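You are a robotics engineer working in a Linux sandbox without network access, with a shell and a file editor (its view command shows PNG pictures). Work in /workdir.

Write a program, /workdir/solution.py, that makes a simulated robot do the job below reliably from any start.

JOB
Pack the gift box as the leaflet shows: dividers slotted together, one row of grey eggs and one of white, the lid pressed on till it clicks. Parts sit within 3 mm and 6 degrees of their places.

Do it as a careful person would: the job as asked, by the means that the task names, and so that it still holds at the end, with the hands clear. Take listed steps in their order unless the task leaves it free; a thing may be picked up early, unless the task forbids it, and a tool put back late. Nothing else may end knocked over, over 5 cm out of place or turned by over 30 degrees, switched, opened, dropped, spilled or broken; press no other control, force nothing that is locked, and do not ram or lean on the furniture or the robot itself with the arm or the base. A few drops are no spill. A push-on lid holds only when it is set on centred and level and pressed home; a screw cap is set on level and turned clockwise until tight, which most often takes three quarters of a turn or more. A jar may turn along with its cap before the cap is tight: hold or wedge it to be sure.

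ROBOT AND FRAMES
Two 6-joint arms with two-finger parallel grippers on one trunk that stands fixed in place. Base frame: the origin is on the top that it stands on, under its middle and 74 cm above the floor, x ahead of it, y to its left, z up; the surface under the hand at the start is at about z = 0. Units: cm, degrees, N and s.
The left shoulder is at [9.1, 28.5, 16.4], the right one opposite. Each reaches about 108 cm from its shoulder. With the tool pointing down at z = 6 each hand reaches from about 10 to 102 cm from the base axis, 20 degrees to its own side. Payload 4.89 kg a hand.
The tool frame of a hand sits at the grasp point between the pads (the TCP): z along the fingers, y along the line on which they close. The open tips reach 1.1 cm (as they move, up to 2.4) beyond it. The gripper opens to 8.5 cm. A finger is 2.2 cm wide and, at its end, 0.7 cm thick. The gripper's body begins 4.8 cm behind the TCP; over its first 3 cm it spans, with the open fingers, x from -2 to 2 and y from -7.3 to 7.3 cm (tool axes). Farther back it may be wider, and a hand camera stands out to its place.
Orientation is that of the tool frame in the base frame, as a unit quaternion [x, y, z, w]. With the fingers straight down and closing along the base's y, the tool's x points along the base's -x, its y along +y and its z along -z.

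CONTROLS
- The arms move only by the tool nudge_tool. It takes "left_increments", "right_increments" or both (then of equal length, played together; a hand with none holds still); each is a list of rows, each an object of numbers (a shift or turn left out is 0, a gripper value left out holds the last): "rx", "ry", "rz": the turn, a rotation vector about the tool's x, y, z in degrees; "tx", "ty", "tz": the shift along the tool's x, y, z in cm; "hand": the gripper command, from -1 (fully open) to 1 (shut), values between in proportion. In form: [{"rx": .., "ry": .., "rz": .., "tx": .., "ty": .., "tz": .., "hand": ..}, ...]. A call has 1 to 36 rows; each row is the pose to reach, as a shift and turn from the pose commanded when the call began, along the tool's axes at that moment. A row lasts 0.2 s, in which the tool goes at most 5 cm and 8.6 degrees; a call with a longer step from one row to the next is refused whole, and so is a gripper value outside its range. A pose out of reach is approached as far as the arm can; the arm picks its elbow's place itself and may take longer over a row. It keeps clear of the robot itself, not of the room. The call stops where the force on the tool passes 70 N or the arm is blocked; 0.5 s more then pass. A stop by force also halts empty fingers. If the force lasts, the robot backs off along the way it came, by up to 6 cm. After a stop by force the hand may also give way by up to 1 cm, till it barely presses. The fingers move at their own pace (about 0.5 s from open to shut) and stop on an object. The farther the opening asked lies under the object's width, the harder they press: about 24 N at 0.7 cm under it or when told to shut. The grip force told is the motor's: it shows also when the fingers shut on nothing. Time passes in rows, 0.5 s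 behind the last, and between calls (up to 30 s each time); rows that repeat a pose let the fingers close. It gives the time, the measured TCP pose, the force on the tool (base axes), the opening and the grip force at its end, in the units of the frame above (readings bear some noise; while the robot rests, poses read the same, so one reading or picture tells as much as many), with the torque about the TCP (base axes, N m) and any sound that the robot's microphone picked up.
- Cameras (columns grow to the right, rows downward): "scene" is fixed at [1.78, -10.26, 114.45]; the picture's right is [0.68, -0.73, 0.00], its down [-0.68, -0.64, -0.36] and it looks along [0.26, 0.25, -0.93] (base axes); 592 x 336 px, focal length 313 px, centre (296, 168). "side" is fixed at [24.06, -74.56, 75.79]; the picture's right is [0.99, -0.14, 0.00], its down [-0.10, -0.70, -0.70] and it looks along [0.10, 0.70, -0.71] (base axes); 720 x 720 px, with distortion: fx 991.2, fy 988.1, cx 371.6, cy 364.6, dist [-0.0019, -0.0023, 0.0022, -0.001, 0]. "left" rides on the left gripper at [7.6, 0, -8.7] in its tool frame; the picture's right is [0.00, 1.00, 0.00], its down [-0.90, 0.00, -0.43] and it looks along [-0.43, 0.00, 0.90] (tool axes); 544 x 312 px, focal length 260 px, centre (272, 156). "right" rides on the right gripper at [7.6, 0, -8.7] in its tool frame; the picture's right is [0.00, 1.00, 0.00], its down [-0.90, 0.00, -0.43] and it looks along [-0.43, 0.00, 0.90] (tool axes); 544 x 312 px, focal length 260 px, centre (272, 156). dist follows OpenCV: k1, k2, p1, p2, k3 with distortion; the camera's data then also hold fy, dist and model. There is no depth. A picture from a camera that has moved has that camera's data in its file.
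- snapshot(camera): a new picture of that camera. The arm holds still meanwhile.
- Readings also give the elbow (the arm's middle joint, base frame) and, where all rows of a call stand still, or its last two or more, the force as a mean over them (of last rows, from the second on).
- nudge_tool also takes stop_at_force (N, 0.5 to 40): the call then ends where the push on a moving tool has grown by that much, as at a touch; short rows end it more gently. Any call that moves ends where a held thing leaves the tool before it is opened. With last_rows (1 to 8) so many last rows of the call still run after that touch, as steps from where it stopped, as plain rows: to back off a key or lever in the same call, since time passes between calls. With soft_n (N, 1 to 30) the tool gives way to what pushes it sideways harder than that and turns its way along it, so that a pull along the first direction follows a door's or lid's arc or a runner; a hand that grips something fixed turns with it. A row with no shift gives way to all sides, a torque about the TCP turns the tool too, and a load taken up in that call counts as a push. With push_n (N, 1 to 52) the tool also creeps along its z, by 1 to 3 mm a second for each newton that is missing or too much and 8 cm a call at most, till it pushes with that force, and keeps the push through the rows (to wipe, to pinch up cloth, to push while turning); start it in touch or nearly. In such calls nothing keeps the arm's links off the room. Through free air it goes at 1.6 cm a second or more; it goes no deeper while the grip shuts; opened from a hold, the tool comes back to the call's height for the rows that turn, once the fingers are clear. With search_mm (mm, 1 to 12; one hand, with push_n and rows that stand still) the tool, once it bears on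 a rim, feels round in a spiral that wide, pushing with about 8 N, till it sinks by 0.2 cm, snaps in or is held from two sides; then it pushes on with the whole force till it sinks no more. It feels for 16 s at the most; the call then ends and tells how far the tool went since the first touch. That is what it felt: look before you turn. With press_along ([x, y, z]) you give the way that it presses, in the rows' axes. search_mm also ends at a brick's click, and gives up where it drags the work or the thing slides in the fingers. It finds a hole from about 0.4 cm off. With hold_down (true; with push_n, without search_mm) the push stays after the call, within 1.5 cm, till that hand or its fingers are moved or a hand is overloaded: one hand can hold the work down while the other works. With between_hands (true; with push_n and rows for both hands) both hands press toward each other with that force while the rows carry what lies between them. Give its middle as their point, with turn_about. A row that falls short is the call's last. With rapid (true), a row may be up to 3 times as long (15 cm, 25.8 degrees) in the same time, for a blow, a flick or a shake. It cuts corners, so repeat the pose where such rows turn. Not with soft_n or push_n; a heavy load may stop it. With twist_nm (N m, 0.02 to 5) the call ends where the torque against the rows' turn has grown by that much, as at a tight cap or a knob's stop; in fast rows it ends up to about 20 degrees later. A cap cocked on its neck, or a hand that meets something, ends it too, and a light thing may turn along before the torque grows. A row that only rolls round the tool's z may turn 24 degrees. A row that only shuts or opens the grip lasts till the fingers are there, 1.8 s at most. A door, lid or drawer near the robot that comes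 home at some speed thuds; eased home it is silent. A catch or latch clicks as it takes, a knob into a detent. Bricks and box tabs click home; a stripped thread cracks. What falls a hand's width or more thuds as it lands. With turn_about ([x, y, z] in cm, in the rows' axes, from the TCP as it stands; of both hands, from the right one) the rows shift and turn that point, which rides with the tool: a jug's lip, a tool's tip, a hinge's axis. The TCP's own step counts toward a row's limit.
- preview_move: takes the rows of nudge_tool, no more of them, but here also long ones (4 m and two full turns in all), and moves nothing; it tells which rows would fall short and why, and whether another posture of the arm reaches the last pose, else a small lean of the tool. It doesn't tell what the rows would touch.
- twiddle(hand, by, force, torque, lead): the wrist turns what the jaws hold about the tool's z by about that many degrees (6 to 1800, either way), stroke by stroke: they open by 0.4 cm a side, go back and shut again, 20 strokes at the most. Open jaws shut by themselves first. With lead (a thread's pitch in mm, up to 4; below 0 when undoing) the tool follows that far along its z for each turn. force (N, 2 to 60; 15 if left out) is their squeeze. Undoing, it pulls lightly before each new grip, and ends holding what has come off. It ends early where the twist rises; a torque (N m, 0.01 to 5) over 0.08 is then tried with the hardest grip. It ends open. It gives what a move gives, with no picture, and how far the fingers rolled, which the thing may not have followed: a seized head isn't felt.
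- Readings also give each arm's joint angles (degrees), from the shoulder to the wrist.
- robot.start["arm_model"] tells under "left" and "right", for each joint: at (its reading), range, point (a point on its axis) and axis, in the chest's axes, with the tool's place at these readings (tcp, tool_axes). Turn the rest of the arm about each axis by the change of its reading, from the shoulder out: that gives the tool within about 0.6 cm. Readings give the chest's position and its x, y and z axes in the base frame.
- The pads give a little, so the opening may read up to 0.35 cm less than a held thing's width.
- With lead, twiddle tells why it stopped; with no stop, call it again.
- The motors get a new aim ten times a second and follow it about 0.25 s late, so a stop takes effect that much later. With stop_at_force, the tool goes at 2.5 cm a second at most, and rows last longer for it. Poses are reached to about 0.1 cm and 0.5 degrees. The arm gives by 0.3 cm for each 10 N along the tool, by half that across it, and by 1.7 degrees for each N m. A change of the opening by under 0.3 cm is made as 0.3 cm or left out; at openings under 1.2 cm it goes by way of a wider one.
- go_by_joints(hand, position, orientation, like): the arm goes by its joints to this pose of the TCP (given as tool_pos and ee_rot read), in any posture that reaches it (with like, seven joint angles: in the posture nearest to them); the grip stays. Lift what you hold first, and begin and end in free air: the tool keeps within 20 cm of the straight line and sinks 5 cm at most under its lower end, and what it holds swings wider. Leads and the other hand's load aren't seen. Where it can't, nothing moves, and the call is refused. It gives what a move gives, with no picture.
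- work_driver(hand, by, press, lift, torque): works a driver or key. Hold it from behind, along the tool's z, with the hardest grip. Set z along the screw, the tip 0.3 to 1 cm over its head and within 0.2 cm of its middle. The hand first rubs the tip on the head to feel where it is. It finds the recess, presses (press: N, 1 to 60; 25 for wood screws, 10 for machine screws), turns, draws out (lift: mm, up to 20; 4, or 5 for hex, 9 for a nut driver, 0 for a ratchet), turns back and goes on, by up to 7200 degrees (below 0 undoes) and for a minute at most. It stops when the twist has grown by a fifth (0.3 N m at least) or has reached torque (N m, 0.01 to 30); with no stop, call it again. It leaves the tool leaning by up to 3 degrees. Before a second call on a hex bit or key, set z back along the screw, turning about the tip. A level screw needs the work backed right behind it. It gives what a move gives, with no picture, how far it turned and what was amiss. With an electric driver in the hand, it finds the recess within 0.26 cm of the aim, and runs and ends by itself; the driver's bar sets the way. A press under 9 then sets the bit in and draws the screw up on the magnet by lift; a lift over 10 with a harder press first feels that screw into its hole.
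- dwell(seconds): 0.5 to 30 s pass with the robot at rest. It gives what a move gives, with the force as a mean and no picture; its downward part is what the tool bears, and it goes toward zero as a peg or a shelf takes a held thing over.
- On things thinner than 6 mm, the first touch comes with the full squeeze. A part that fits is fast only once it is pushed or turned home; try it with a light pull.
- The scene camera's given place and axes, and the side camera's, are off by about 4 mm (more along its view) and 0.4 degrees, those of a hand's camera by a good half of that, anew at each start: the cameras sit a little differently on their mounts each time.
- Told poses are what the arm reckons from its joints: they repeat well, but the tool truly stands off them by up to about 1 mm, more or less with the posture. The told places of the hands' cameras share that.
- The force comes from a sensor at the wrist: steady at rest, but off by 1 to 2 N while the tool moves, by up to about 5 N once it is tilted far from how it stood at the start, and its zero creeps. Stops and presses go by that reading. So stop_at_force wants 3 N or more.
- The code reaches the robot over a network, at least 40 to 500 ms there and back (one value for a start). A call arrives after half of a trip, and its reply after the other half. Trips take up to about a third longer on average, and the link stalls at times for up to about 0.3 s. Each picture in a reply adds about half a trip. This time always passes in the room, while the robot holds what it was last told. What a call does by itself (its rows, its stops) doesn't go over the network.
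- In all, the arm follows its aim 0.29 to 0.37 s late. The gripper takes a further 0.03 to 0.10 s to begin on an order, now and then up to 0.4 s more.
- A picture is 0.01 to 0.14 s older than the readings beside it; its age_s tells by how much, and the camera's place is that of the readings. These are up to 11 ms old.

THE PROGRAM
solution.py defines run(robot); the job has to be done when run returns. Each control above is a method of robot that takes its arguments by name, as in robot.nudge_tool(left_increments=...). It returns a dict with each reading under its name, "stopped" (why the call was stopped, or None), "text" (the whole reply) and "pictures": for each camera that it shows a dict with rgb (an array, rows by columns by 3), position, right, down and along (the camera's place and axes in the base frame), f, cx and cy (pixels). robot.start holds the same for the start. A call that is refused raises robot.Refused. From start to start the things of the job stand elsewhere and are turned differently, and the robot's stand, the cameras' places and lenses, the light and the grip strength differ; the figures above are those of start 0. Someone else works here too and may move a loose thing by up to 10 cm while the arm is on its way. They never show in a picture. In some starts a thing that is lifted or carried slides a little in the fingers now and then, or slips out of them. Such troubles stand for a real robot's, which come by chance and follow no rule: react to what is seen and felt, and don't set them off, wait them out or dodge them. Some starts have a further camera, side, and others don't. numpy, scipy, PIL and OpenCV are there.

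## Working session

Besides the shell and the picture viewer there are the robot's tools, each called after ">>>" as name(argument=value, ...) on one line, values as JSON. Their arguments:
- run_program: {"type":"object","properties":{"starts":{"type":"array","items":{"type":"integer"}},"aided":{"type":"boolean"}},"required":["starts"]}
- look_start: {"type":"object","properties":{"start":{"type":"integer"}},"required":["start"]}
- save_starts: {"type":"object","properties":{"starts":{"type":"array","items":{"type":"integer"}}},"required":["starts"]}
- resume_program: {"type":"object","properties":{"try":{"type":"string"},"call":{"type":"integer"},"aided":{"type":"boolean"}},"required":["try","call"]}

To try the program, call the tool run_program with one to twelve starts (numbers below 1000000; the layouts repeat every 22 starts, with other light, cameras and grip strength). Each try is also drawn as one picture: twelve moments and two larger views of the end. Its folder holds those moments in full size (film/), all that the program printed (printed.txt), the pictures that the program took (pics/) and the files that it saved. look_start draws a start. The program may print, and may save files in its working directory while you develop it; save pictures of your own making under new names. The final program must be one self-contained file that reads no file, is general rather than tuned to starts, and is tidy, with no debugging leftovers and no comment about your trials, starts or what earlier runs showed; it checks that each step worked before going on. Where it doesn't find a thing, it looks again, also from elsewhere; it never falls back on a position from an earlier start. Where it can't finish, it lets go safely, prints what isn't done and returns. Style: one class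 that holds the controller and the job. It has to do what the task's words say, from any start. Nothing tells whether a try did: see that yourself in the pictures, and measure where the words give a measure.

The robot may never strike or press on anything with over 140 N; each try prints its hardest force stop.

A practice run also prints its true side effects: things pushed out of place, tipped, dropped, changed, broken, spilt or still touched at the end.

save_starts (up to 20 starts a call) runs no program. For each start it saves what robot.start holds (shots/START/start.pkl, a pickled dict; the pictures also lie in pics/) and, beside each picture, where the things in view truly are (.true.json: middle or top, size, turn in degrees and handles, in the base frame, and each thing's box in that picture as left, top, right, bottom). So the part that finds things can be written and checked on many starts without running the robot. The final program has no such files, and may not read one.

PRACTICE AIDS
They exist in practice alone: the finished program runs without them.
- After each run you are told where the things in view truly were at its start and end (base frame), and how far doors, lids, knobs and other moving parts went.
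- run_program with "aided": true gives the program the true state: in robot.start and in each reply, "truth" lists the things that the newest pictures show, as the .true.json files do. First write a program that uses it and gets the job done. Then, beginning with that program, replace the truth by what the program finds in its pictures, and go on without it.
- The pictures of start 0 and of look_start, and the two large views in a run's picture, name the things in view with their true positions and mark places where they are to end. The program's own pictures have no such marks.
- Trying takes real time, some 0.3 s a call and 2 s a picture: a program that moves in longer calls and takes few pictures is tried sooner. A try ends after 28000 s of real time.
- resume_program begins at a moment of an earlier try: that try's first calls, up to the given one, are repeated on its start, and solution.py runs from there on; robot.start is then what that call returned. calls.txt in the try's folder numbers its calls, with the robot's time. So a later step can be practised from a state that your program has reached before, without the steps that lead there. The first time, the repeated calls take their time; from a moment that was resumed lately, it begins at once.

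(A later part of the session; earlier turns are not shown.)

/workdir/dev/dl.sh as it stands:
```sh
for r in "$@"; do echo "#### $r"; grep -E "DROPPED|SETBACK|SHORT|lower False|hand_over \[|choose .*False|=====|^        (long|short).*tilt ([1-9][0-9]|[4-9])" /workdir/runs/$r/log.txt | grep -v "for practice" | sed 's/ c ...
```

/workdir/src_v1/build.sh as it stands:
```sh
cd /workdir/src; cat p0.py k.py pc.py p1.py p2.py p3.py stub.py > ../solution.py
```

```bash
cd /workdir; show(){ sed -n "$2" runs/$1/log.txt | grep -vE "box n|^        (grey|white|lid)|take_stock( lid| $)|locate|for practice|misfit|^        short.*tilt 0" | sed 's/ cpu [0-9]*$//; s/  */ /g; s/SETBACK in .*\] /!! /' | cut -c1-150 | head -$3; }; echo 22; show 017_start22 '/DROPPED/,$p' 24; echo 24; show 017_start24 '/DROPPED/,$p' 48; echo 23; grep -B3 "row 3" runs/017_start23/log.txt | cut -c1-200
```

```text
22
 154.1 c55 p19 DROPPED long [42 -17 13 97 0 -0]
 long [46.6 -19.3 1.7 -83.3 -6.5 -71.2] err [0.04 -0.04 0.26 -0.28] tilt 71
 long [46.6 -19.4 1.6 -83.1 -5.6 -69.8] err [0.09 -0.01 0.24 -0.07] tilt 71
 202.9 c70 p25 choose long right grip [-4.4 -2.1 0.0 0.0 0.0 90.0] play 2.0 cost 0.8 direct False
 235.7 c74 p26 fill/approach long n1 OK 0.61 [46.6 -19.4 1.6 -83.3 -5.7 -69.8] err [0.09 -0.05 0.23 -0.30] tilt 71
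 239.7 c76 p27 fill/grasp long n1 OK 0.65 [46.6 -19.4 1.5 -83.4 -5.3 -69.5] err [0.08 -0.01 0.09 -0.45] tilt 71
 244.8 c78 p27 stop ['grasp'] right {'stop_at_force': 4} [45.26 -14.87 3.08 -83.78 -5.26 20.63] 
 248.6 c80 p27 !! the right hand did not get hold of the long divider
 long [47.0 -19.3 1.7 -88.6 -6.0 -69.5] err [0.04 0.01 0.17 0.40] tilt 69
 long [47.1 -19.4 1.6 91.6 5.8 68.2] err [-0.11 -0.06 0.12 0.62] tilt 69
 303.3 c94 p33 choose long right grip [4.4 2.1 0.0 0.0 0.0 -90.0] play 2.0 cost 0.8 direct False
 327.8 c97 p34 fill/approach long n1 OK 0.71 [46.9 -19.4 1.6 90.9 5.9 68.3] err [-0.10 0.07 0.10 -0.10] tilt 69
 331.9 c99 p35 fill/grasp long n1 OK 0.75 [46.9 -19.4 1.6 90.9 5.9 68.4] err [-0.10 0.09 0.08 -0.12] tilt 69
 337.0 c101 p35 stop ['grasp'] right {'stop_at_force': 4} [46.06 -14.87 3.12 91.14 6.23 -21.24] 
 340.6 c103 p35 !! the right hand did not get hold of the long divider
 long [47.9 -19.4 1.5 89.8 4.9 110.3] err [-0.04 -0.03 0.09 -0.17] tilt 110
 long [47.9 -19.4 1.5 -90.0 -5.1 -109.6] err [0.04 -0.03 0.10 0.04] tilt 110
 396.3 c118 p41 choose long right grip [-4.4 -1.5 -0.5 0.0 0.0 110.0] play 2.0 cost 6.0 direct False
 420.2 c122 p42 fill/approach long n1 OK 0.89 [47.9 -19.4 1.4 -90.3 -5.1 -109.9] err [0.03 -0.04 0.04 -0.28] tilt 110
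 424.3 c124 p43 fill/grasp long n1 OK 0.76 [47.9 -19.4 1.4 -90.3 -5.1 -109.9] err [0.04 0.01 -0.01 -0.34] tilt 110
 431.2 c127 p43 grasp opening 2.73 [4.35 0.00 -1.64 -0.00 0.30 -90.00]
 433.0 c128 p43 DROPPED long [48 -15 6 -93 -0 1]
 long [47.9 -19.4 1.4 -89.5 -5.1 -110.0] err [0.04 0.07 -0.08 0.55] tilt 110
 long [47.8 -19.4 1.6 -89.5 -5.2 -110.7] err [0.04 0.02 0.06 0.50] tilt 110
24
 134.0 c55 p19 DROPPED long [49 -15 13 -100 -0 -1]
 long [53.8 -21.0 1.0 -94.0 -0.2 126.7] err [-0.05 0.03 0.03 0.03] tilt 129
 long [53.8 -21.0 1.0 -93.8 0.3 128.6] err [-0.02 0.02 -0.00 0.17] tilt 129
 172.0 c69 p25 choose long right grip [6.3 2.0 -0.7 0.0 0.0 -110.0] play 2.0 cost 5.8 direct False
 201.8 c73 p26 fill/approach long n1 OK 0.90 [53.8 -21.0 1.0 -94.2 0.3 128.9] err [-0.01 0.01 -0.00 -0.21] tilt 129
 205.3 c75 p27 fill/grasp long n1 OK 0.91 [53.8 -21.0 1.0 -94.0 0.5 129.0] err [-0.01 -0.00 -0.04 0.03] tilt 129
 209.7 c77 p27 stop ['grasp'] right {'stop_at_force': 4} [52.66 -27.26 2.97 -94.09 0.11 19.13] 
 213.6 c79 p27 !! the right hand did not get hold of the long divider
 long [53.2 -20.8 0.8 84.9 0.4 118.0] err [0.04 0.03 -0.01 -0.07] tilt 117
 long [53.2 -20.8 0.8 84.9 0.3 116.1] err [0.04 0.02 -0.04 -0.09] tilt 117
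 256.6 c93 p33 choose long right grip [-6.3 2.1 0.0 0.0 0.0 -90.0] play 1.1 cost 4.9 direct False
 274.4 c96 p34 fill/approach long n1 OK 0.87 [53.2 -20.8 0.7 85.2 0.4 116.2] err [0.04 0.05 -0.06 0.23] tilt 117
 278.0 c98 p35 fill/grasp long n1 OK 0.85 [53.2 -20.8 0.7 85.2 0.4 116.2] err [0.03 0.04 -0.08 0.17] tilt 117
 282.2 c100 p35 stop ['grasp'] right {'stop_at_force': 4} [53.78 -27.14 3.11 85.20 0.12 26.34] 
 282.2 c100 p35 !! something is in the way beside the long divider
 long [53.2 -20.8 0.7 -95.1 -0.3 -117.5] err [-0.01 -0.02 -0.07 -0.10] tilt 117
 long [53.2 -20.9 0.8 -95.1 -0.2 -117.7] err [0.06 -0.01 0.02 -0.07] tilt 117
 329.6 c115 p41 choose long right grip [8.0 -1.5 -0.5 0.0 0.0 110.0] play 2.0 cost 6.3 direct False
 352.3 c119 p42 fill/approach long n1 OK 0.73 [53.2 -20.9 0.8 -94.9 -0.2 -118.2] err [0.07 0.02 -0.00 0.12] tilt 117
 355.8 c121 p43 fill/grasp long n1 OK 0.88 [53.2 -20.9 0.7 -95.1 0.4 -118.1] err [0.07 0.02 -0.09 -0.07] tilt 117
 360.1 c123 p43 stop ['grasp'] right {'stop_at_force': 4} [52.83 -28.81 2.50 -94.91 0.46 -8.29] 
 361.4 c124 p43 stop ['grasp'] right {} [53.02 -28.78 3.59 -94.58 0.44 -7.40] stopped in row 1 (right hand): the force on the tool passed its limit at
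 363.1 c125 p43 !! the right hand did not get hold of the long divider
 long [52.7 -20.7 0.8 -99.9 -0.4 -119.6] err [-0.02 -0.09 0.00 0.09] tilt 118
 long [52.8 -20.7 0.8 80.0 0.2 118.9] err [0.03 0.04 0.01 -0.00] tilt 118
 402.1 c139 p49 choose long right grip [-6.3 1.5 -0.5 0.0 0.0 -110.0] play 2.0 cost 4.9 direct False
 422.9 c142 p50 fill/approach long n1 OK 0.91 [52.8 -20.7 0.7 80.1 0.4 119.2] err [0.03 0.05 -0.07 0.07] tilt 118
 426.5 c144 p51 fill/grasp long n1 OK 0.89 [52.7 -20.7 0.7 80.1 0.2 119.1] err [0.02 0.07 -0.11 0.05] tilt 118
 430.8 c146 p51 stop ['grasp'] right {'stop_at_force': 4} [51.95 -26.95 2.56 80.22 -0.11 9.21] 
 434.6 c148 p51 !! the right hand did not get hold of the long divider
 long [54.2 -20.8 0.2 -89.8 0.0 90.0] err [0.01 -0.03 -0.01 0.16] tilt 90
 long [54.2 -20.8 0.1 -89.9 0.0 90.0] err [-0.04 -0.02 -0.07 0.12] tilt 90
 478.6 c163 p57 choose long right grip [6.3 2.1 0.0 0.0 0.0 -90.0] play 2.0 cost 0.8 direct False
 501.9 c167 p58 fill/approach long n1 OK 0.95 [54.2 -20.8 0.1 -89.7 -0.1 90.1] err [-0.04 -0.01 -0.06 0.30] tilt 90
 505.4 c169 p59 fill/grasp long n1 OK 0.96 [54.2 -20.8 0.1 -89.8 -0.0 90.0] err [-0.04 -0.00 -0.07 0.21] tilt 90
 511.2 c172 p59 grasp opening 2.8 [-6.28 0.00 -2.25 0.00 -0.20 90.00]
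 513.1 c173 p59 DROPPED long [54 -27 9 -89 3 5]
 long [54.3 -20.8 0.2 -89.1 -0.0 90.0] err [-0.01 -0.02 -0.02 -0.09] tilt 90
 long [54.3 -20.8 0.2 -89.2 0.0 90.0] err [-0.02 -0.03 -0.01 -0.18] tilt 90
 550.3 c187 p65 choose long right grip [6.3 2.1 0.0 0.0 0.0 -90.0] play 2.0 cost 0.8 direct False
 572.9 c191 p66 fill/approach long n1 OK 0.94 [54.3 -20.8 0.2 -88.9 0.2 89.9] err [-0.02 -0.01 -0.04 0.05] tilt 90
 576.5 c193 p67 fill/grasp long n1 OK 0.97 [54.3 -20.8 0.1 -89.0 0.2 89.9] err [-0.02 -0.01 -0.06 -0.01] tilt 90
 581.9 c196 p67 grasp opening 2.8 [-6.34 -0.00 -2.22 0.00 0.19 90.00]
 597.8 c203 p69 fill/hand_over long n2 OK 0.94 [32.8 -12.2 23.8 -149.6 0.3 54.1] err [0.10 -0.07 -0.05 -0.64] tilt 55
 601.5 c206 p71 fill/hand_over long n2 OK 0.91 [32.8 -12.2 23.8 -149.5 0.1 53.9] err [0.11 -0.10 -0.10 -0.54] tilt 55
 609.8 c210 p71 hand_over [31 -21 34 -150 0 -35] [33 -10 25 -149 -0 54]
 622.4 c215 p73 align/measure long n2 OK 0.92 [38.9 0.0 9.9 -93.0 0.3 -1.1] err [-0.13 -0.10 -0.02 0.03] tilt 0
 626.1 c218 p75 align/measure long n2 OK 0.95 [38.9 0.0 5.4 -93.4 -0.3 -0.6] err [-0.10 -0.12 0.01 -0.42] tilt 1
23
 129.3 c46 p18     fill/approach long n1 OK 0.74 [44.3 -29.4 2.5 -89.5 0.0 -0.2] err [-0.14 0.03 0.09 0.49] tilt 0
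 133.1 c48 p19     fill/grasp long n1 OK 0.51 [44.3 -29.4 2.5 -89.7 0.0 -0.2] err [-0.14 0.03 0.08 0.33] tilt 0
 138.7 c51 p19 grasp opening 0.29 [1.91 0.00 -2.35 0.00 -0.16 0.00] cpu 0
 138.7 c52 p19 SETBACK in ['fill', 'lift'] row 3 steps farther than a row can; nothing moved
```

View /workdir/runs/017_start24/film.png

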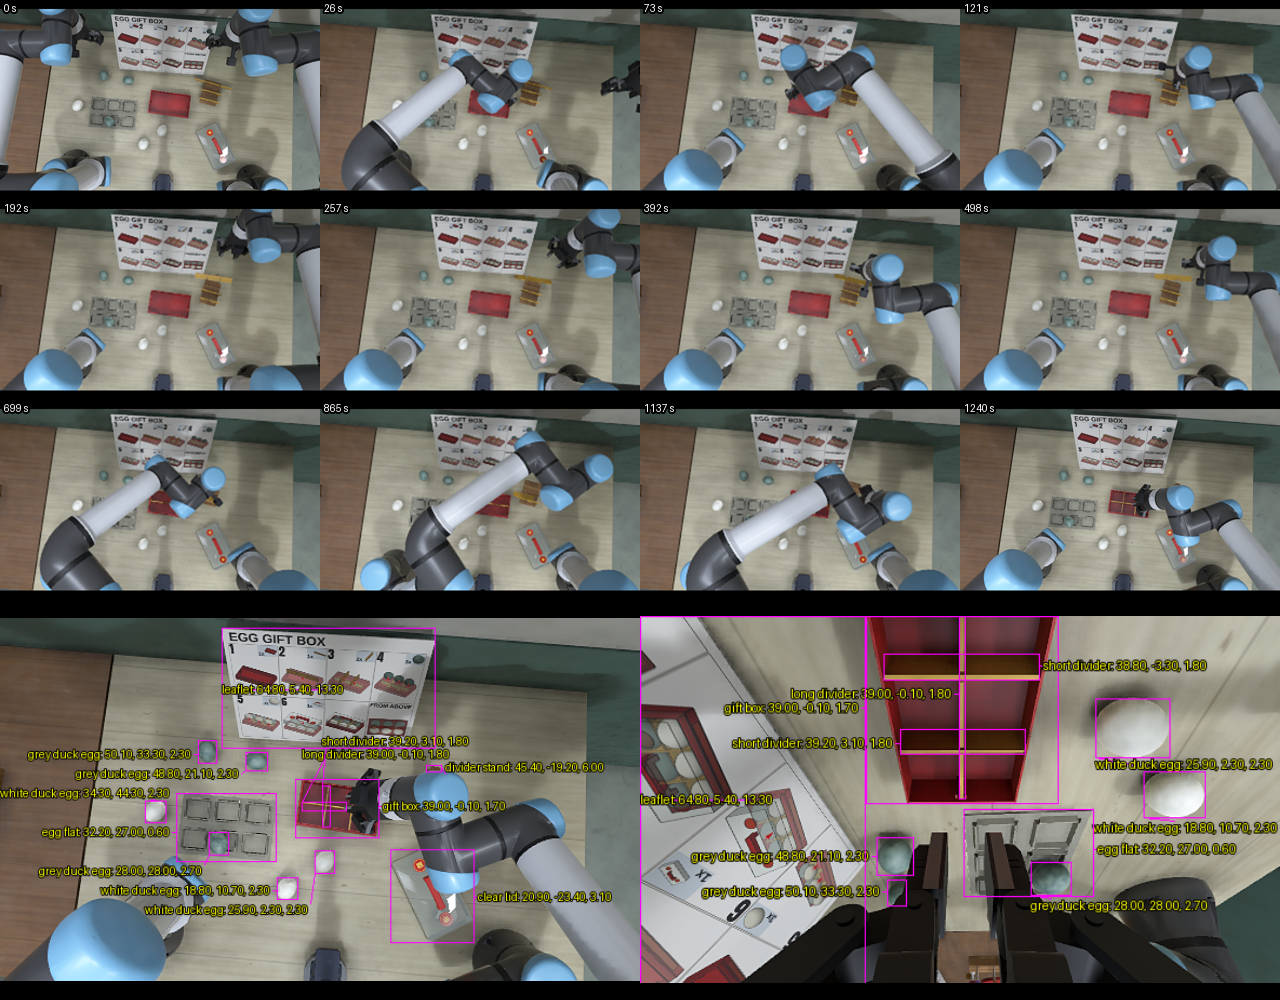

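```bash
cd /workdir; ls; ls src dev runs; wc -l src/*.py; cat src/build.sh
```

```text
dev
pics
runs
shots
solution.py
src
src_v1
src_v13
start0
dev:
__pycache__
cache.py
chroma.py
crop.py
dl.sh
ed.py
eggstat.py
ex.py
fake.py
fallen.py
fitbox.py
fitdiv.py
fitshow.py
flt.sh
gfit.py
judge.py
kin.py
lean.py
lean2.py
lg.sh
m1.png
m2.png
mont.py
mount.py
offline.py
post.py
probe_an.py
refit.py
sh.py
summ.py
t_cal.py
t_div.py
t_egg3.py
t_eggs.py
t_held.py
t_held2.py
t_search.py
truth.py
up.py
vis.py
wb.py

runs:
003_start0
004_start2
005_start2
006_start2
007_start0
007_start1
007_start17
007_start7
008_start0
009_start1
009_start11
009_start17
009_start3
009_start4
009_start5
009_start7
009_start8
010_start0
011_start0
011_start3
012_start1
012_start11
012_start5
012_start8
013_start10
013_start2
013_start4
013_start6
013_start7
013_start9
014_start12
014_start13
014_start14
014_start15
014_start16
015_start10
015_start12
015_start14
016_start17
016_start18
016_start19
016_start20
017_start21
017_start22
017_start23
017_start24
017_start25

src:
build.sh
dbg.py
drop.py
k.py
p0.py
p1.py
p2.py
p3.py
p4.py
pc.py
stub.py
   94 src/dbg.py
   25 src/drop.py
   58 src/k.py
  143 src/p0.py
  191 src/p1.py
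  271 src/p2.py
  248 src/p3.py
  321 src/p4.py
   28 src/pc.py
  136 src/stub.py
 1515 total
cd /workdir/src; cat p0.py k.py pc.py p1.py p2.py p3.py p4.py $@ > ../solution.py
```

```bash
cd /workdir; cat src/p0.py src/k.py src/pc.py
```

```text
"""Packs the gift box: long divider, two short dividers, a grey and a white row of eggs, lid.

Lengths are in cm, angles in degrees. A pose is (x, y, z, yaw, pitch, roll). A hand's frame
has x pointing away from its camera, y along the closing line and z up the wrist, so the pose
of a hand that points straight down has no pitch and no roll.
"""
from itertools import product
from types import SimpleNamespace

import cv2
import numpy as np
from scipy.spatial.transform import Rotation

HANDS = ('right', 'left')
OTHER = {'right': 'left', 'left': 'right'}
OUTWARD = {'right': -1, 'left': 1}
TO_TOOL = np.array([-1.0, 1.0, -1.0])       # hand axes to the robot's tool axes, and back
WIDEST = 8.5

# The arm as chains of spheres: radius and count for base, shoulder, upper arm, elbow,
# forearm, three wrist links, jaws and camera; then height, width and radius along a finger.
CHAINS = ((6.5, 4), (6, 4), (5, 8), (6.5, 4), (3.8, 10), (4, 4), (4, 4), (4, 5), (2.6, 3), (2.5, 2))
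FINGER = np.array([(0.45, -0.65, 0.45), (0.45, 0, 0.45), (0.45, 0.65, 0.45), (1.5, -0.45, 0.7),
                   (1.5, 0.45, 0.7), (2.8, 0, 1.1), (4.5, 0, 1.5)])
RADII = np.r_[[r for r, n in CHAINS for _ in range(n)], FINGER[:, 2], FINGER[:, 2]]
TRUNK, FOREARM, WRIST, JAWS, FINGERS = 14, 20, 34, 43, 48   # where these parts begin or end

# Obstacles are rounded blocks: pose, half size and rounding.
ROOM = (((0, 0, 2, 0, 0, 0), (0, 0, 3), 6.3),               # camera post: foot, plate, pole
        ((-2, 0, 8.6, 0, 0, 0), (9, 2.7, 1.1), 2.0),
        ((-11, 0, 54, 0, -13.8, 0), (0, 0, 46), 4.5),
        ((125, 0, 0, 0, 0, 0), (50, 200, 200), 0),          # all beyond the work top
        ((0, 117, 0, 0, 0, 0), (200, 50, 28), 0),
        ((0, -117, 0, 0, 0, 0), (200, 50, 28), 0))
UNSEEN = ((75, 0, 0, 0, 0, 0), (30, 200, 27), 0)            # kept out of until the leaflet is found
TOP = ((0, 0, -50.6, 0, 0, 0), (200, 200, 50), 0)
BLOCKS = {'box': [*[((x, 0, 1.67, 0, 0, 0), (0.2, 5.4, 1.67), 0) for x in (-9.5, 9.5)],
                  *[((0, y, 1.67, 0, 0, 0), (9.7, 0.2, 1.67), 0) for y in (-5.25, 5.25)]],
          'lid': [((0, 0, 1.95, 0, 0, 0), (9.9, 5.65, 1.95), 0)],
          'stand': [((0, 0, 0.5, 0, 0, 0), (4, 6, 0.5), 0),
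                    *[((0, y, 1, 0, 0, 0), (4, 0.6, 0.9), 0) for y in (-4.2, 0, 4.2)]],
          'long': [((0, 0, 0, 0, 0, 0), (9.25, 0.15, 1.4), 0)],
          'short': [((0, 0, 0, 0, 0, 0), (5, 0.15, 1.4), 0)],
          'grey': [((0, 0, 0, 0, 0, 0), (0.5, 0, 0), 2.25)],
          'white': [((0, 0, 0, 0, 0, 0), (0.5, 0, 0), 2.25)],
          'leaflet': [((16.1, 0, 8.5, 0, -54, 0), (16.4, 21, 8), 1.5)]}
FREE_HEIGHT = 6.5                           # nothing loose on the top stands higher


def matrix(pose):
    """The 4 x 4 frame of a pose, or those of an array of poses."""
    pose = np.asarray(pose, float)
    turns = Rotation.from_euler('ZYX', pose[..., 3:].reshape(-1, 3), degrees=True)
    frame = np.zeros(pose.shape[:-1] + (4, 4))
    frame[..., :3, :3] = turns.as_matrix().reshape(pose.shape[:-1] + (3, 3))
    frame[..., :3, 3] = pose[..., :3]
    frame[..., 3, 3] = 1
    return frame


def pose_of(frame):
    turns = Rotation.from_matrix(frame[..., :3, :3].reshape(-1, 3, 3))
    angles = turns.as_euler('ZYX', degrees=True).reshape(frame.shape[:-2] + (3,))
    return np.concatenate([frame[..., :3, 3], angles], -1)


def compose(outer, inner):
    """The pose in the base frame of what has the pose inner in the frame outer."""
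    return pose_of(matrix(outer) @ matrix(inner))


def relative(outer, pose):
    """The pose as seen from the frame outer."""
    return pose_of(np.linalg.inv(matrix(outer)) @ matrix(pose))


def twist(step):
    """The frame of a small shift and turn, the turn given as a rotation vector in radians."""
    frame = np.eye(4)
    frame[:3, :3], frame[:3, 3] = Rotation.from_rotvec(step[3:]).as_matrix(), step[:3]
    return frame


def lattice(xs, ys, zs):
    return np.array([(x, y, z) for x in xs for y in ys for z in zs], float)


def carry(frame, points):
    return points @ np.swapaxes(frame[..., :3, :3], -1, -2) + frame[..., None, :3, 3]


def raised(pose, height):
    return np.asarray(pose, float) + (0, 0, height, 0, 0, 0)


def backed(pose, distance):
    """A hand's pose drawn back along its fingers."""
    return compose(pose, (0, 0, distance, 0, 0, 0))


def inverse(pose):
    return relative(pose, np.zeros(6))


def apart(first, second):
    return np.linalg.norm(first[:3] - second[:3])


def unit(vectors):
    return vectors / (np.linalg.norm(vectors, axis=-1, keepdims=True) + 1e-12)


def wrap(angle, period=360):
    return (angle + period / 2) % period - period / 2


def facing(pose, model):
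    """Of a pose and the same one turned end for end, the one that heads as a model does."""
    return pose if abs(wrap(pose[3] - model[3])) < 90 else compose(pose, HALF_TURN)


def tip_length(opening):
    """How far the fingertips reach beyond the TCP at an opening."""
    return np.sqrt(5.75 ** 2 - (opening / 2 - 0.55) ** 2) - 3.3


def sphere_gaps(centres, radii, others, other_radii):
    """The least gap between two sets of spheres, for each pose."""
    squares = ((centres ** 2).sum(-1)[..., None] + (others ** 2).sum(-1)[..., None, :]
               - 2 * centres @ np.swapaxes(others, -1, -2))
    return (np.sqrt(np.abs(squares)) - radii[:, None] - other_radii).min((-1, -2))


def block_gaps(centres, radii, blocks):
    """The least gap between a set of spheres and some rounded blocks, for each pose."""
    least = np.full(centres.shape[:-2], np.inf)
    for pose, half, rounding in blocks:
        beyond = np.abs(carry(np.linalg.inv(matrix(pose)), centres)) - half
        distance = np.linalg.norm(np.maximum(beyond, 0), axis=-1) + np.minimum(beyond.max(-1), 0)
        least = np.minimum(least, (distance - rounding - radii).min(-1))
    return least


EGGS = ('grey', 'white')
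DIVIDERS = ('long', 'short')
NAMES = {'long': 'long divider', 'short': 'short divider', 'grey': 'grey egg', 'white': 'white egg',
         'lid': 'lid', 'box': 'gift box'}
HALF_TURN = (0, 0, 0, 180, 0, 0)

# The parts in the leaflet's order, with their poses in the box.
SPOTS = [('long', (0, 0, 1.8, 0, 0, 0)),
         *[('short', (x, 0, 1.8, 90, 0, 0)) for x in (-3.13, 3.13)],
         *[(kind, (x, y, 2.65, 0, 0, 0)) for kind, y in zip(EGGS, (2.62, -2.62)) for x in (-6.26, 6.26, 0)],
         ('lid', (0, 0, 2.0, 0, 0, 0))]
HOLDS = {'long': (-1.9, 2.35, 0.3), 'short': (2.3, 2.35, 0.3), 'lid': (0, 7.1, 1.6)}   # TCP x and z, width
EDGE_HOLDS = {'long': {4.4: 10, 6.3: 10, 8: 12},            # how far out a lying divider is pinched, and the cost
              'short': {3.4: 10, 4.5: 11, 5.3: 14}}
SLOTS = {'long': lattice((-3.13, 3.13), [0], (0.4, 0.7, 1)), 'short': lattice([0], [0], (-0.4, -0.7, -1))}
HOVER = 10.0                                # how far a hand waits from what it is to take
RIM = 3.55                                  # fingertips stay above this when they set an egg down
UPRIGHT = 0.94                              # least cosine of the lean of a divider that stands
SUNK = 2.2                                  # below this height a standing divider may be hidden

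AREA = (-10, 62, 62)                        # least and greatest x and greatest |y| of loose things
VIEWS = (('right', 42, -12), ('right', 22, -20), ('right', 38, -40),
         ('left', 45, 25), ('left', 22, 12), ('left', 30, 48), ('left', 2, 16))
EGG = np.array([2.73, 2.23, 2.23])
CIRCLE = np.array([(np.cos(a), np.sin(a), 0) for a in np.linspace(0, 2 * np.pi, 48, endpoint=False)])
RESTING = {'box': 0, 'lid': 0, 'leaflet': 0, 'long': 2.4, 'short': 2.4}

# The coloured blocks of each thing (middle and half size), and points on and beside its colour.
SHAPES = {'box': (((0, 0, 1.02), (9.85, 5.58, 1.02)), ((0, 0, 2.67), (9.49, 5.25, 0.64))),
          'lid': (((0, 0, 5.65), (3.9, 0.73, 0.47)), *[((x, 0, 4.5), (0.4, 0.73, 0.68)) for x in (-3.5, 3.5)]),
          'long': (((0, 0, 0), (9.25, 0.15, 1.4)),),
          'short': (((0, 0, 0), (5, 0.15, 1.4)),)}
PROBES = {'box': (np.r_[lattice(np.linspace(-9.2, 9.2, 9), (-5, 5), [3]), lattice((-9.2, 9.2), (-2.6, 2.6), [3])],
                  np.r_[lattice(np.linspace(-9, 9, 5), (-7.3, 7.3), [1.7]), lattice((-11.5, 11.5), (-4, 0, 4), [1.7])]),
          'lid': (np.r_[lattice(np.linspace(-3.6, 3.6, 5), (-0.5, 0.5), [6]), lattice((-7.7, -6, 6, 7.7), (-0.9, 0.9), [3.85])],
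                  np.r_[lattice(np.linspace(-7, 7, 5), (-3.3, 3.3), [4.3]), lattice((-9.3, 9.3), (-1, 1), [3.85])]),
          'long': (lattice(np.linspace(-8.9, 8.9, 8), [0], (-1.1, 0, 1.1)),
                   np.r_[lattice((-10, 10), [0], (-1, 0, 1)), lattice((-7, 0, 7), [0], (-2, 2))]),
          'short': (lattice(np.linspace(-4.6, 4.6, 6), [0], (-1.1, 0, 1.1)),
                    np.r_[lattice((-5.7, 5.7), [0], (-1, 0, 1)), lattice((-4, 0, 4), [0], (-2, 2))]),
          'leaflet': (np.r_[lattice((0.4, 1), np.linspace(-20, 20, 9), [1]), *[lattice([s], (-20.3, 20.3), [1.38 * s]) for s in (3, 6, 9, 12)]],
                      np.r_[lattice([-0.8], np.linspace(-20, 20, 9), [0]), *[lattice([s], (-22.3, 22.3), [1.38 * s]) for s in (1, 3, 6)]])}

# How far a pose may be off: of a thing not yet found, one that lies somewhere, one that is held.
UNKNOWN = {'leaflet': (3, 3, 0, 4, 0, 0), 'box': (4, 4, 0, 90, 0, 0), 'lid': (4, 4, 1, 90, 4, 4),
           **dict.fromkeys(DIVIDERS, (2, 2, 1.2, 90, 15, 60))}
LYING = {'box': (0.5, 0.5, 0, 2, 0, 0), 'lid': (0.6, 0.6, 0.1, 3, 0.5, 0.5),
         **dict.fromkeys(DIVIDERS, (0, 0.4, 0.05, 3, 0.3, 1)), **dict.fromkeys(EGGS, (0.6, 0.6, 0.2, 90, 0, 0))}
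HELD = {'lid': (0.4, 0.15, 0.5, 1.5, 3, 1.5),
        **dict.fromkeys(DIVIDERS, (0.5, 0.15, 0.7, 1, 4, 1.5)), **dict.fromkeys(EGGS, (0.4, 0.4, 0.7, 12, 0, 0))}
PLACED = {'lid': (0.4, 0.4, 0.4, 3, 2, 2), **dict.fromkeys(DIVIDERS, (0.3, 0.3, 0.5, 3, 3, 1)),
          **dict.fromkeys(EGGS, (0.4, 0.4, 0.4, 30, 0, 0))}
TIED = (0.15, 0.15, 0, 0.5, 0, 0)
SLOPING = (0.5, 0.5, 0.2, 60, 25, 0)
FALLEN = (0.4, 0.4, 0.4, 3, 3, 10)
SUPPORT = {'box': 0.35, 'lid': 0.5, 'long': 0.45, 'short': 0.45, 'grey': 0.6, 'white': 0.6}   # least share of outline met


class Packer:
    """Controls the robot and does the job."""

    def __init__(self, robot):
        self.robot = robot
        self.reading = robot.start
        chest = np.array(robot.start['chest position'])
        self.base = {hand: chest + robot.start['arm_model'][hand]['point'][0] for hand in HANDS}
        self.mount = {}
        for hand in HANDS:
            shot, camera = robot.start['pictures'][hand], np.eye(4)
            camera[:3] = np.transpose([shot[key] for key in ('right', 'down', 'along', 'position')])
            self.mount[hand] = matrix(relative(self.pose(hand), pose_of(camera)))
        self.tint = dict.fromkeys(HANDS, np.array([0.05, 0, -0.2]))
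        self.uncalibrated = list(HANDS)
        self.surveys = 0
        self.random = np.random.default_rng(0)
        self.caution = 0.0                  # more room to keep between the arms
        self.active = HANDS[0]
        self.load = dict.fromkeys(HANDS)    # kind, width, pose in the hand and origin of what is held
        self.clicked = False
        self.leaflet = None
        self.box = None
        self.stand = []                     # the dividers' stand, once it is known
        self.things = []                    # the loose parts, each a kind and a pose
        self.packed = set()                 # the entries of SPOTS that are filled
        self.failed = []                    # hand and pose of grasps that came to nothing
```

```bash
cd /workdir; cat src/p1.py
```

```text
    # ------------------------------------------------------------------ moving

    def pose(self, hand):
        frame = np.eye(4)
        frame[:3, :3] = Rotation.from_quat(self.reading[hand + '_ee_rot']).as_matrix() * TO_TOOL
        frame[:3, 3] = self.reading[hand + '_tool_pos']
        return pose_of(frame)

    def opening(self, hand):
        return self.reading[hand + '_opening']

    def nudge(self, hand, rows, **options):
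        self.reading = self.robot.nudge_tool(**{hand + '_increments': rows}, **options)
        self.clicked |= any(word in self.reading.get('heard', '') for word in ('snap', 'click'))
        return self.reading['stopped']

    def set_grip(self, hand, opening):
        self.nudge(hand, [{'hand': 1 - 2 * opening / WIDEST}])

    def rows(self, hand, path):
        """Rows that take the hand from where it is through the poses of a path."""
        steps = np.linalg.inv(matrix(self.pose(hand))) @ matrix(path)
        turns = Rotation.from_matrix(steps[:, :3, :3]).as_rotvec(degrees=True)
        values = np.c_[steps[:, :3, 3] * TO_TOOL, turns * TO_TOOL]
        return [dict(zip(('tx', 'ty', 'tz', 'rx', 'ry', 'rz'), row)) for row in values.tolist()]

    @staticmethod
    def path(corners, step=4.0):
        """Poses a row apart along straight lines through the corners, without the first."""
        legs = []
        for start, end in zip(corners, corners[1:]):
            way = end - start
            count = int(max(np.linalg.norm(way[:3]) / step, np.abs(way[3:]).sum() / 8)) + 1
            legs.append(start + way * np.arange(1, count + 1)[:, None] / count)
        return np.concatenate(legs)

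    def follow(self, hand, path, **options):
        """Moves along a path and comes to rest; tells whether the force stopped it."""
        while len(path):
            turned = np.cumsum(np.abs(np.diff(path[:, 3:], axis=0, prepend=path[:1, 3:])).sum(1))
            count = min(34, int((turned < 160).sum()))
            rows = self.rows(hand, path[:count])
            stopped = self.nudge(hand, rows + rows[-1:] * 2, **options)
            if self.load[hand] and self.opening(hand) < self.load[hand].width / 2:
                lost, self.load[hand] = self.load[hand], None
                raise RuntimeError(f'the {NAMES[lost.kind]} slipped out of the {hand} hand')
            if stopped:
                return True
            if np.linalg.norm(self.pose(hand)[:3] - path[count - 1, :3]) > 2.5:
                self.caution = min(self.caution + 0.7, 2.8)
                raise RuntimeError(f'the {hand} arm fell short')
            path = path[count:]
        return False

    def straight(self, hand, goal, step=2.0, **options):
        start = self.pose(hand)
        goal = np.r_[goal[:3], start[3] + wrap(goal[3] - start[3]), goal[4:]]
        return self.follow(hand, self.path([start, goal], step), **options)

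    def rise(self, hand, height, step=2.0, **options):
        return self.straight(hand, raised(self.pose(hand), height), step, **options)

    # ---------------------------------------------------------------- planning

    def arm(self, hand, poses, opening=WIDEST):
        """Sphere centres of an arm for poses of its hand, whether its joints allow each
        pose, and the bearing of its first joint."""
        frames = matrix(np.atleast_2d(poses))
        ahead, across, up, tcp = frames[:, :3].transpose(2, 0, 1)
        base = self.base[hand] + 0 * tcp
        wrist = tcp + 24.2 * up
        offset = wrist - base
        reach = np.hypot(offset[:, 0], offset[:, 1])
        bearing = (np.arctan2(offset[:, 1], offset[:, 0])
                   + OUTWARD[hand] * np.arcsin(13.4 / np.maximum(reach, 13.4)))
        out = np.c_[np.cos(bearing), np.sin(bearing), 0 * bearing]
        vertical = np.array([0, 0, 1.0])
        left = np.cross(vertical, out)
        inward = -OUTWARD[hand] * left
        link = unit(np.cross(left, up))
        bend = wrist - 10 * link
        far, high = ((bend - base) * out).sum(1), (bend - base)[:, 2]
        fold = np.arccos(np.clip((far ** 2 + high ** 2 - 42.5 ** 2 - 39.2 ** 2) / (2 * 42.5 * 39.2), -1, 1))
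        lean = np.arctan2(far, high) - np.arctan2(39.2 * np.sin(fold), 42.5 + 39.2 * np.cos(fold))
        elbow = base + 42.5 * (np.sin(lean)[:, None] * out + np.cos(lean)[:, None] * vertical)
        spin = np.arctan2((np.cross(link, ahead) * up).sum(1), (link * ahead).sum(1))
        bearing, fold, spin = np.degrees([bearing, fold, spin])
        allowed = (reach > 16) & (fold > 14) & (fold < 158) & (np.abs(bearing) < 167) & (np.abs(spin) < 171)
        knuckle = (2.9 + opening / 4) * across
        ends = ((base - 16.4 * vertical, base + 2 * vertical), (base, base + 15 * inward),
                (base + 13.8 * inward, elbow + 13.8 * inward), (elbow + 14 * inward, elbow + 2 * inward),
                (elbow + 0.7 * inward, bend - 12.7 * inward), (bend - 12.7 * inward, bend),
                (bend - 2 * link, wrist), (wrist + 2 * up, tcp + 10 * up),
                (tcp + 6.3 * up - knuckle, tcp + 6.3 * up + knuckle),
                (tcp + 11 * up - 4 * ahead, tcp + 10 * up - 8 * ahead))
        parts = [np.linspace(a, b, count, axis=1) for (a, b), (_, count) in zip(ends, CHAINS)]
        for side in (-1, 1):
            finger = np.c_[FINGER[:, 1], side * (opening / 2 + FINGER[:, 2]), FINGER[:, 0] - tip_length(opening)]
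            parts.append(carry(frames, finger))
        return np.concatenate(parts, 1), allowed, bearing

    def spheres(self, hand, poses, opening, load):
        """As arm, with the spheres of a load (its kind and its pose in the hand) and the radii."""
        centres, allowed, _ = self.arm(hand, poses, opening)
        if load is None:
            return centres, RADII, allowed
        middle, half, rounding = BLOCKS[load.kind][0]
        radius = half[2] + rounding
        spans = [np.linspace(-1, 1, int(h / radius) + 2) * max(h + rounding - radius, 0) for h in half[:2]]
        grid = np.unique([(x, y, middle[2]) for x in spans[0] for y in spans[1]], axis=0)
        points = carry(matrix(np.atleast_2d(poses)) @ matrix(load.grip), grid)
        return np.concatenate([centres, points], 1), np.r_[RADII, [radius] * len(grid)], allowed

    @staticmethod
    def blocks(things):
        return [(compose(t.pose, middle), half, rounding) for t in things for middle, half, rounding in BLOCKS[t.kind]]

    def own_room(self, hand, poses, opening, load=None, floor=-9.0):
        """The room to spare between an arm and itself or what stands fixed, for each pose."""
        centres, radii, allowed = self.spheres(hand, poses, opening, load)
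        fixed = [*ROOM, *(self.blocks([self.leaflet]) if self.leaflet else [UNSEEN])]
        gaps = [sphere_gaps(centres[:, WRIST:], radii[WRIST:], centres[:, :TRUNK], radii[:TRUNK]) - 3,
                sphere_gaps(centres[:, JAWS:], radii[JAWS:], centres[:, FOREARM:WRIST - 4], radii[FOREARM:WRIST - 4]) - 2,
                block_gaps(centres[:, TRUNK:], radii[TRUNK:], fixed),
                (centres[:, TRUNK:, 2] - radii[TRUNK:]).min(1) - floor]
        return np.where(allowed, np.min(gaps, 0), -99)

    def shared_room(self, hand, poses, opening, load, other_pose):
        """The room to spare between an arm and the other arm, for each pose."""
        other = OTHER[hand]
        centres, radii, _ = self.spheres(hand, poses, opening, load)
        others, other_radii, _ = self.spheres(other, other_pose, self.opening(other), self.load[other])
        return sphere_gaps(centres[:, 8:], radii[8:], others, other_radii) - 3.2 - self.caution

    def rests(self, hand):
        """High poses in which an arm can wait, the usual one first."""
        bearings = OUTWARD[hand] * np.array([50, 80, 110, 140, 164, 15])
        frames = np.array([(*self.base[hand][:2], 40, bearing, 0, 0) for bearing in bearings])
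        return compose(frames, (42, -13.4 * OUTWARD[hand], 0, 0, 0, 0))

    def route(self, hand, goal, other_pose):
        """A free path from the hand's pose to a goal, or None."""
        def unwound(poses):
            bearing = self.arm(hand, poses)[2]
            return np.c_[poses[:, :3], bearing + wrap(poses[:, 3] - bearing), poses[:, 4:]]

        def room(poses):
            state = self.opening(hand), self.load[hand]
            return np.minimum(self.own_room(hand, poses, *state, FREE_HEIGHT),
                              self.shared_room(hand, poses, *state, other_pose))

        start, goal = ends = unwound(np.array([self.pose(hand), goal]))
        least = max(min(0, room(ends).min() - 0.3), -6)
        noise = np.random.default_rng(0).normal(size=(400, 6)) * np.linspace(0.1, 1.5, 400)[:, None]
        vias = ends.mean(0) + noise * (20, 20, 10, 70, 10, 0)
        vias[:, 2] = ends[:, 2].min() + np.abs(vias[:, 2] - ends[:, 2].min())
        vias = unwound(vias)
        vias = vias[room(vias) > 0]
        x, y = (ends[:, :2] - self.base[hand][:2]).T
        swing = np.linspace(*np.hypot(x, y), 9) * np.exp(1j * np.linspace(*np.arctan2(y, x), 9))
        arc = np.c_[self.base[hand][:2] + np.c_[swing.real, swing.imag], np.linspace(start, goal, 9)[:, 2:]]
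        ways = [[start, goal], list(arc)] + [[start, via, goal] for via in vias[:20]]
        ways += [[start, *[np.r_[p[:2], max(h, p[2]), p[3:]] for p in arc], goal] for h in (ends[:, 2].max(), 38)]
        ways += [[start, via, goal] for via in vias[20:]]
        ways += [[start, first, second, goal] for first, second in zip(vias, vias[::-1])]
        for way in ways:
            path = self.path(way)
            if room(path).min() >= least:
                return path
        return None

    def reach(self, hand, goal, then=()):
        """Takes a hand to a goal in free air, if there is a way. An empty other hand makes room
        for that and for the poses that follow."""
        other, poses = OTHER[hand], np.array([goal, *then])
        places = [self.pose(other), *([] if self.load[other] else self.rests(other))]
        room = [min(self.shared_room(hand, poses, self.opening(hand), self.load[hand], place).min(), 1.5)
                for place in places]
        for index in np.argsort(np.negative(room), kind='stable'):
            path = self.route(hand, goal, places[index])
            aside = self.route(other, places[index], self.pose(hand)) if index and path is not None else []
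            if path is not None and aside is not None:
                if self.follow(other, aside) or self.follow(hand, path):
                    raise RuntimeError('an arm was stopped on its way')
                return True
        return False

    def travel(self, hand, goal, then=()):
        if not self.reach(hand, goal, then):
            raise RuntimeError(f'there is no free way for the {hand} arm')
```

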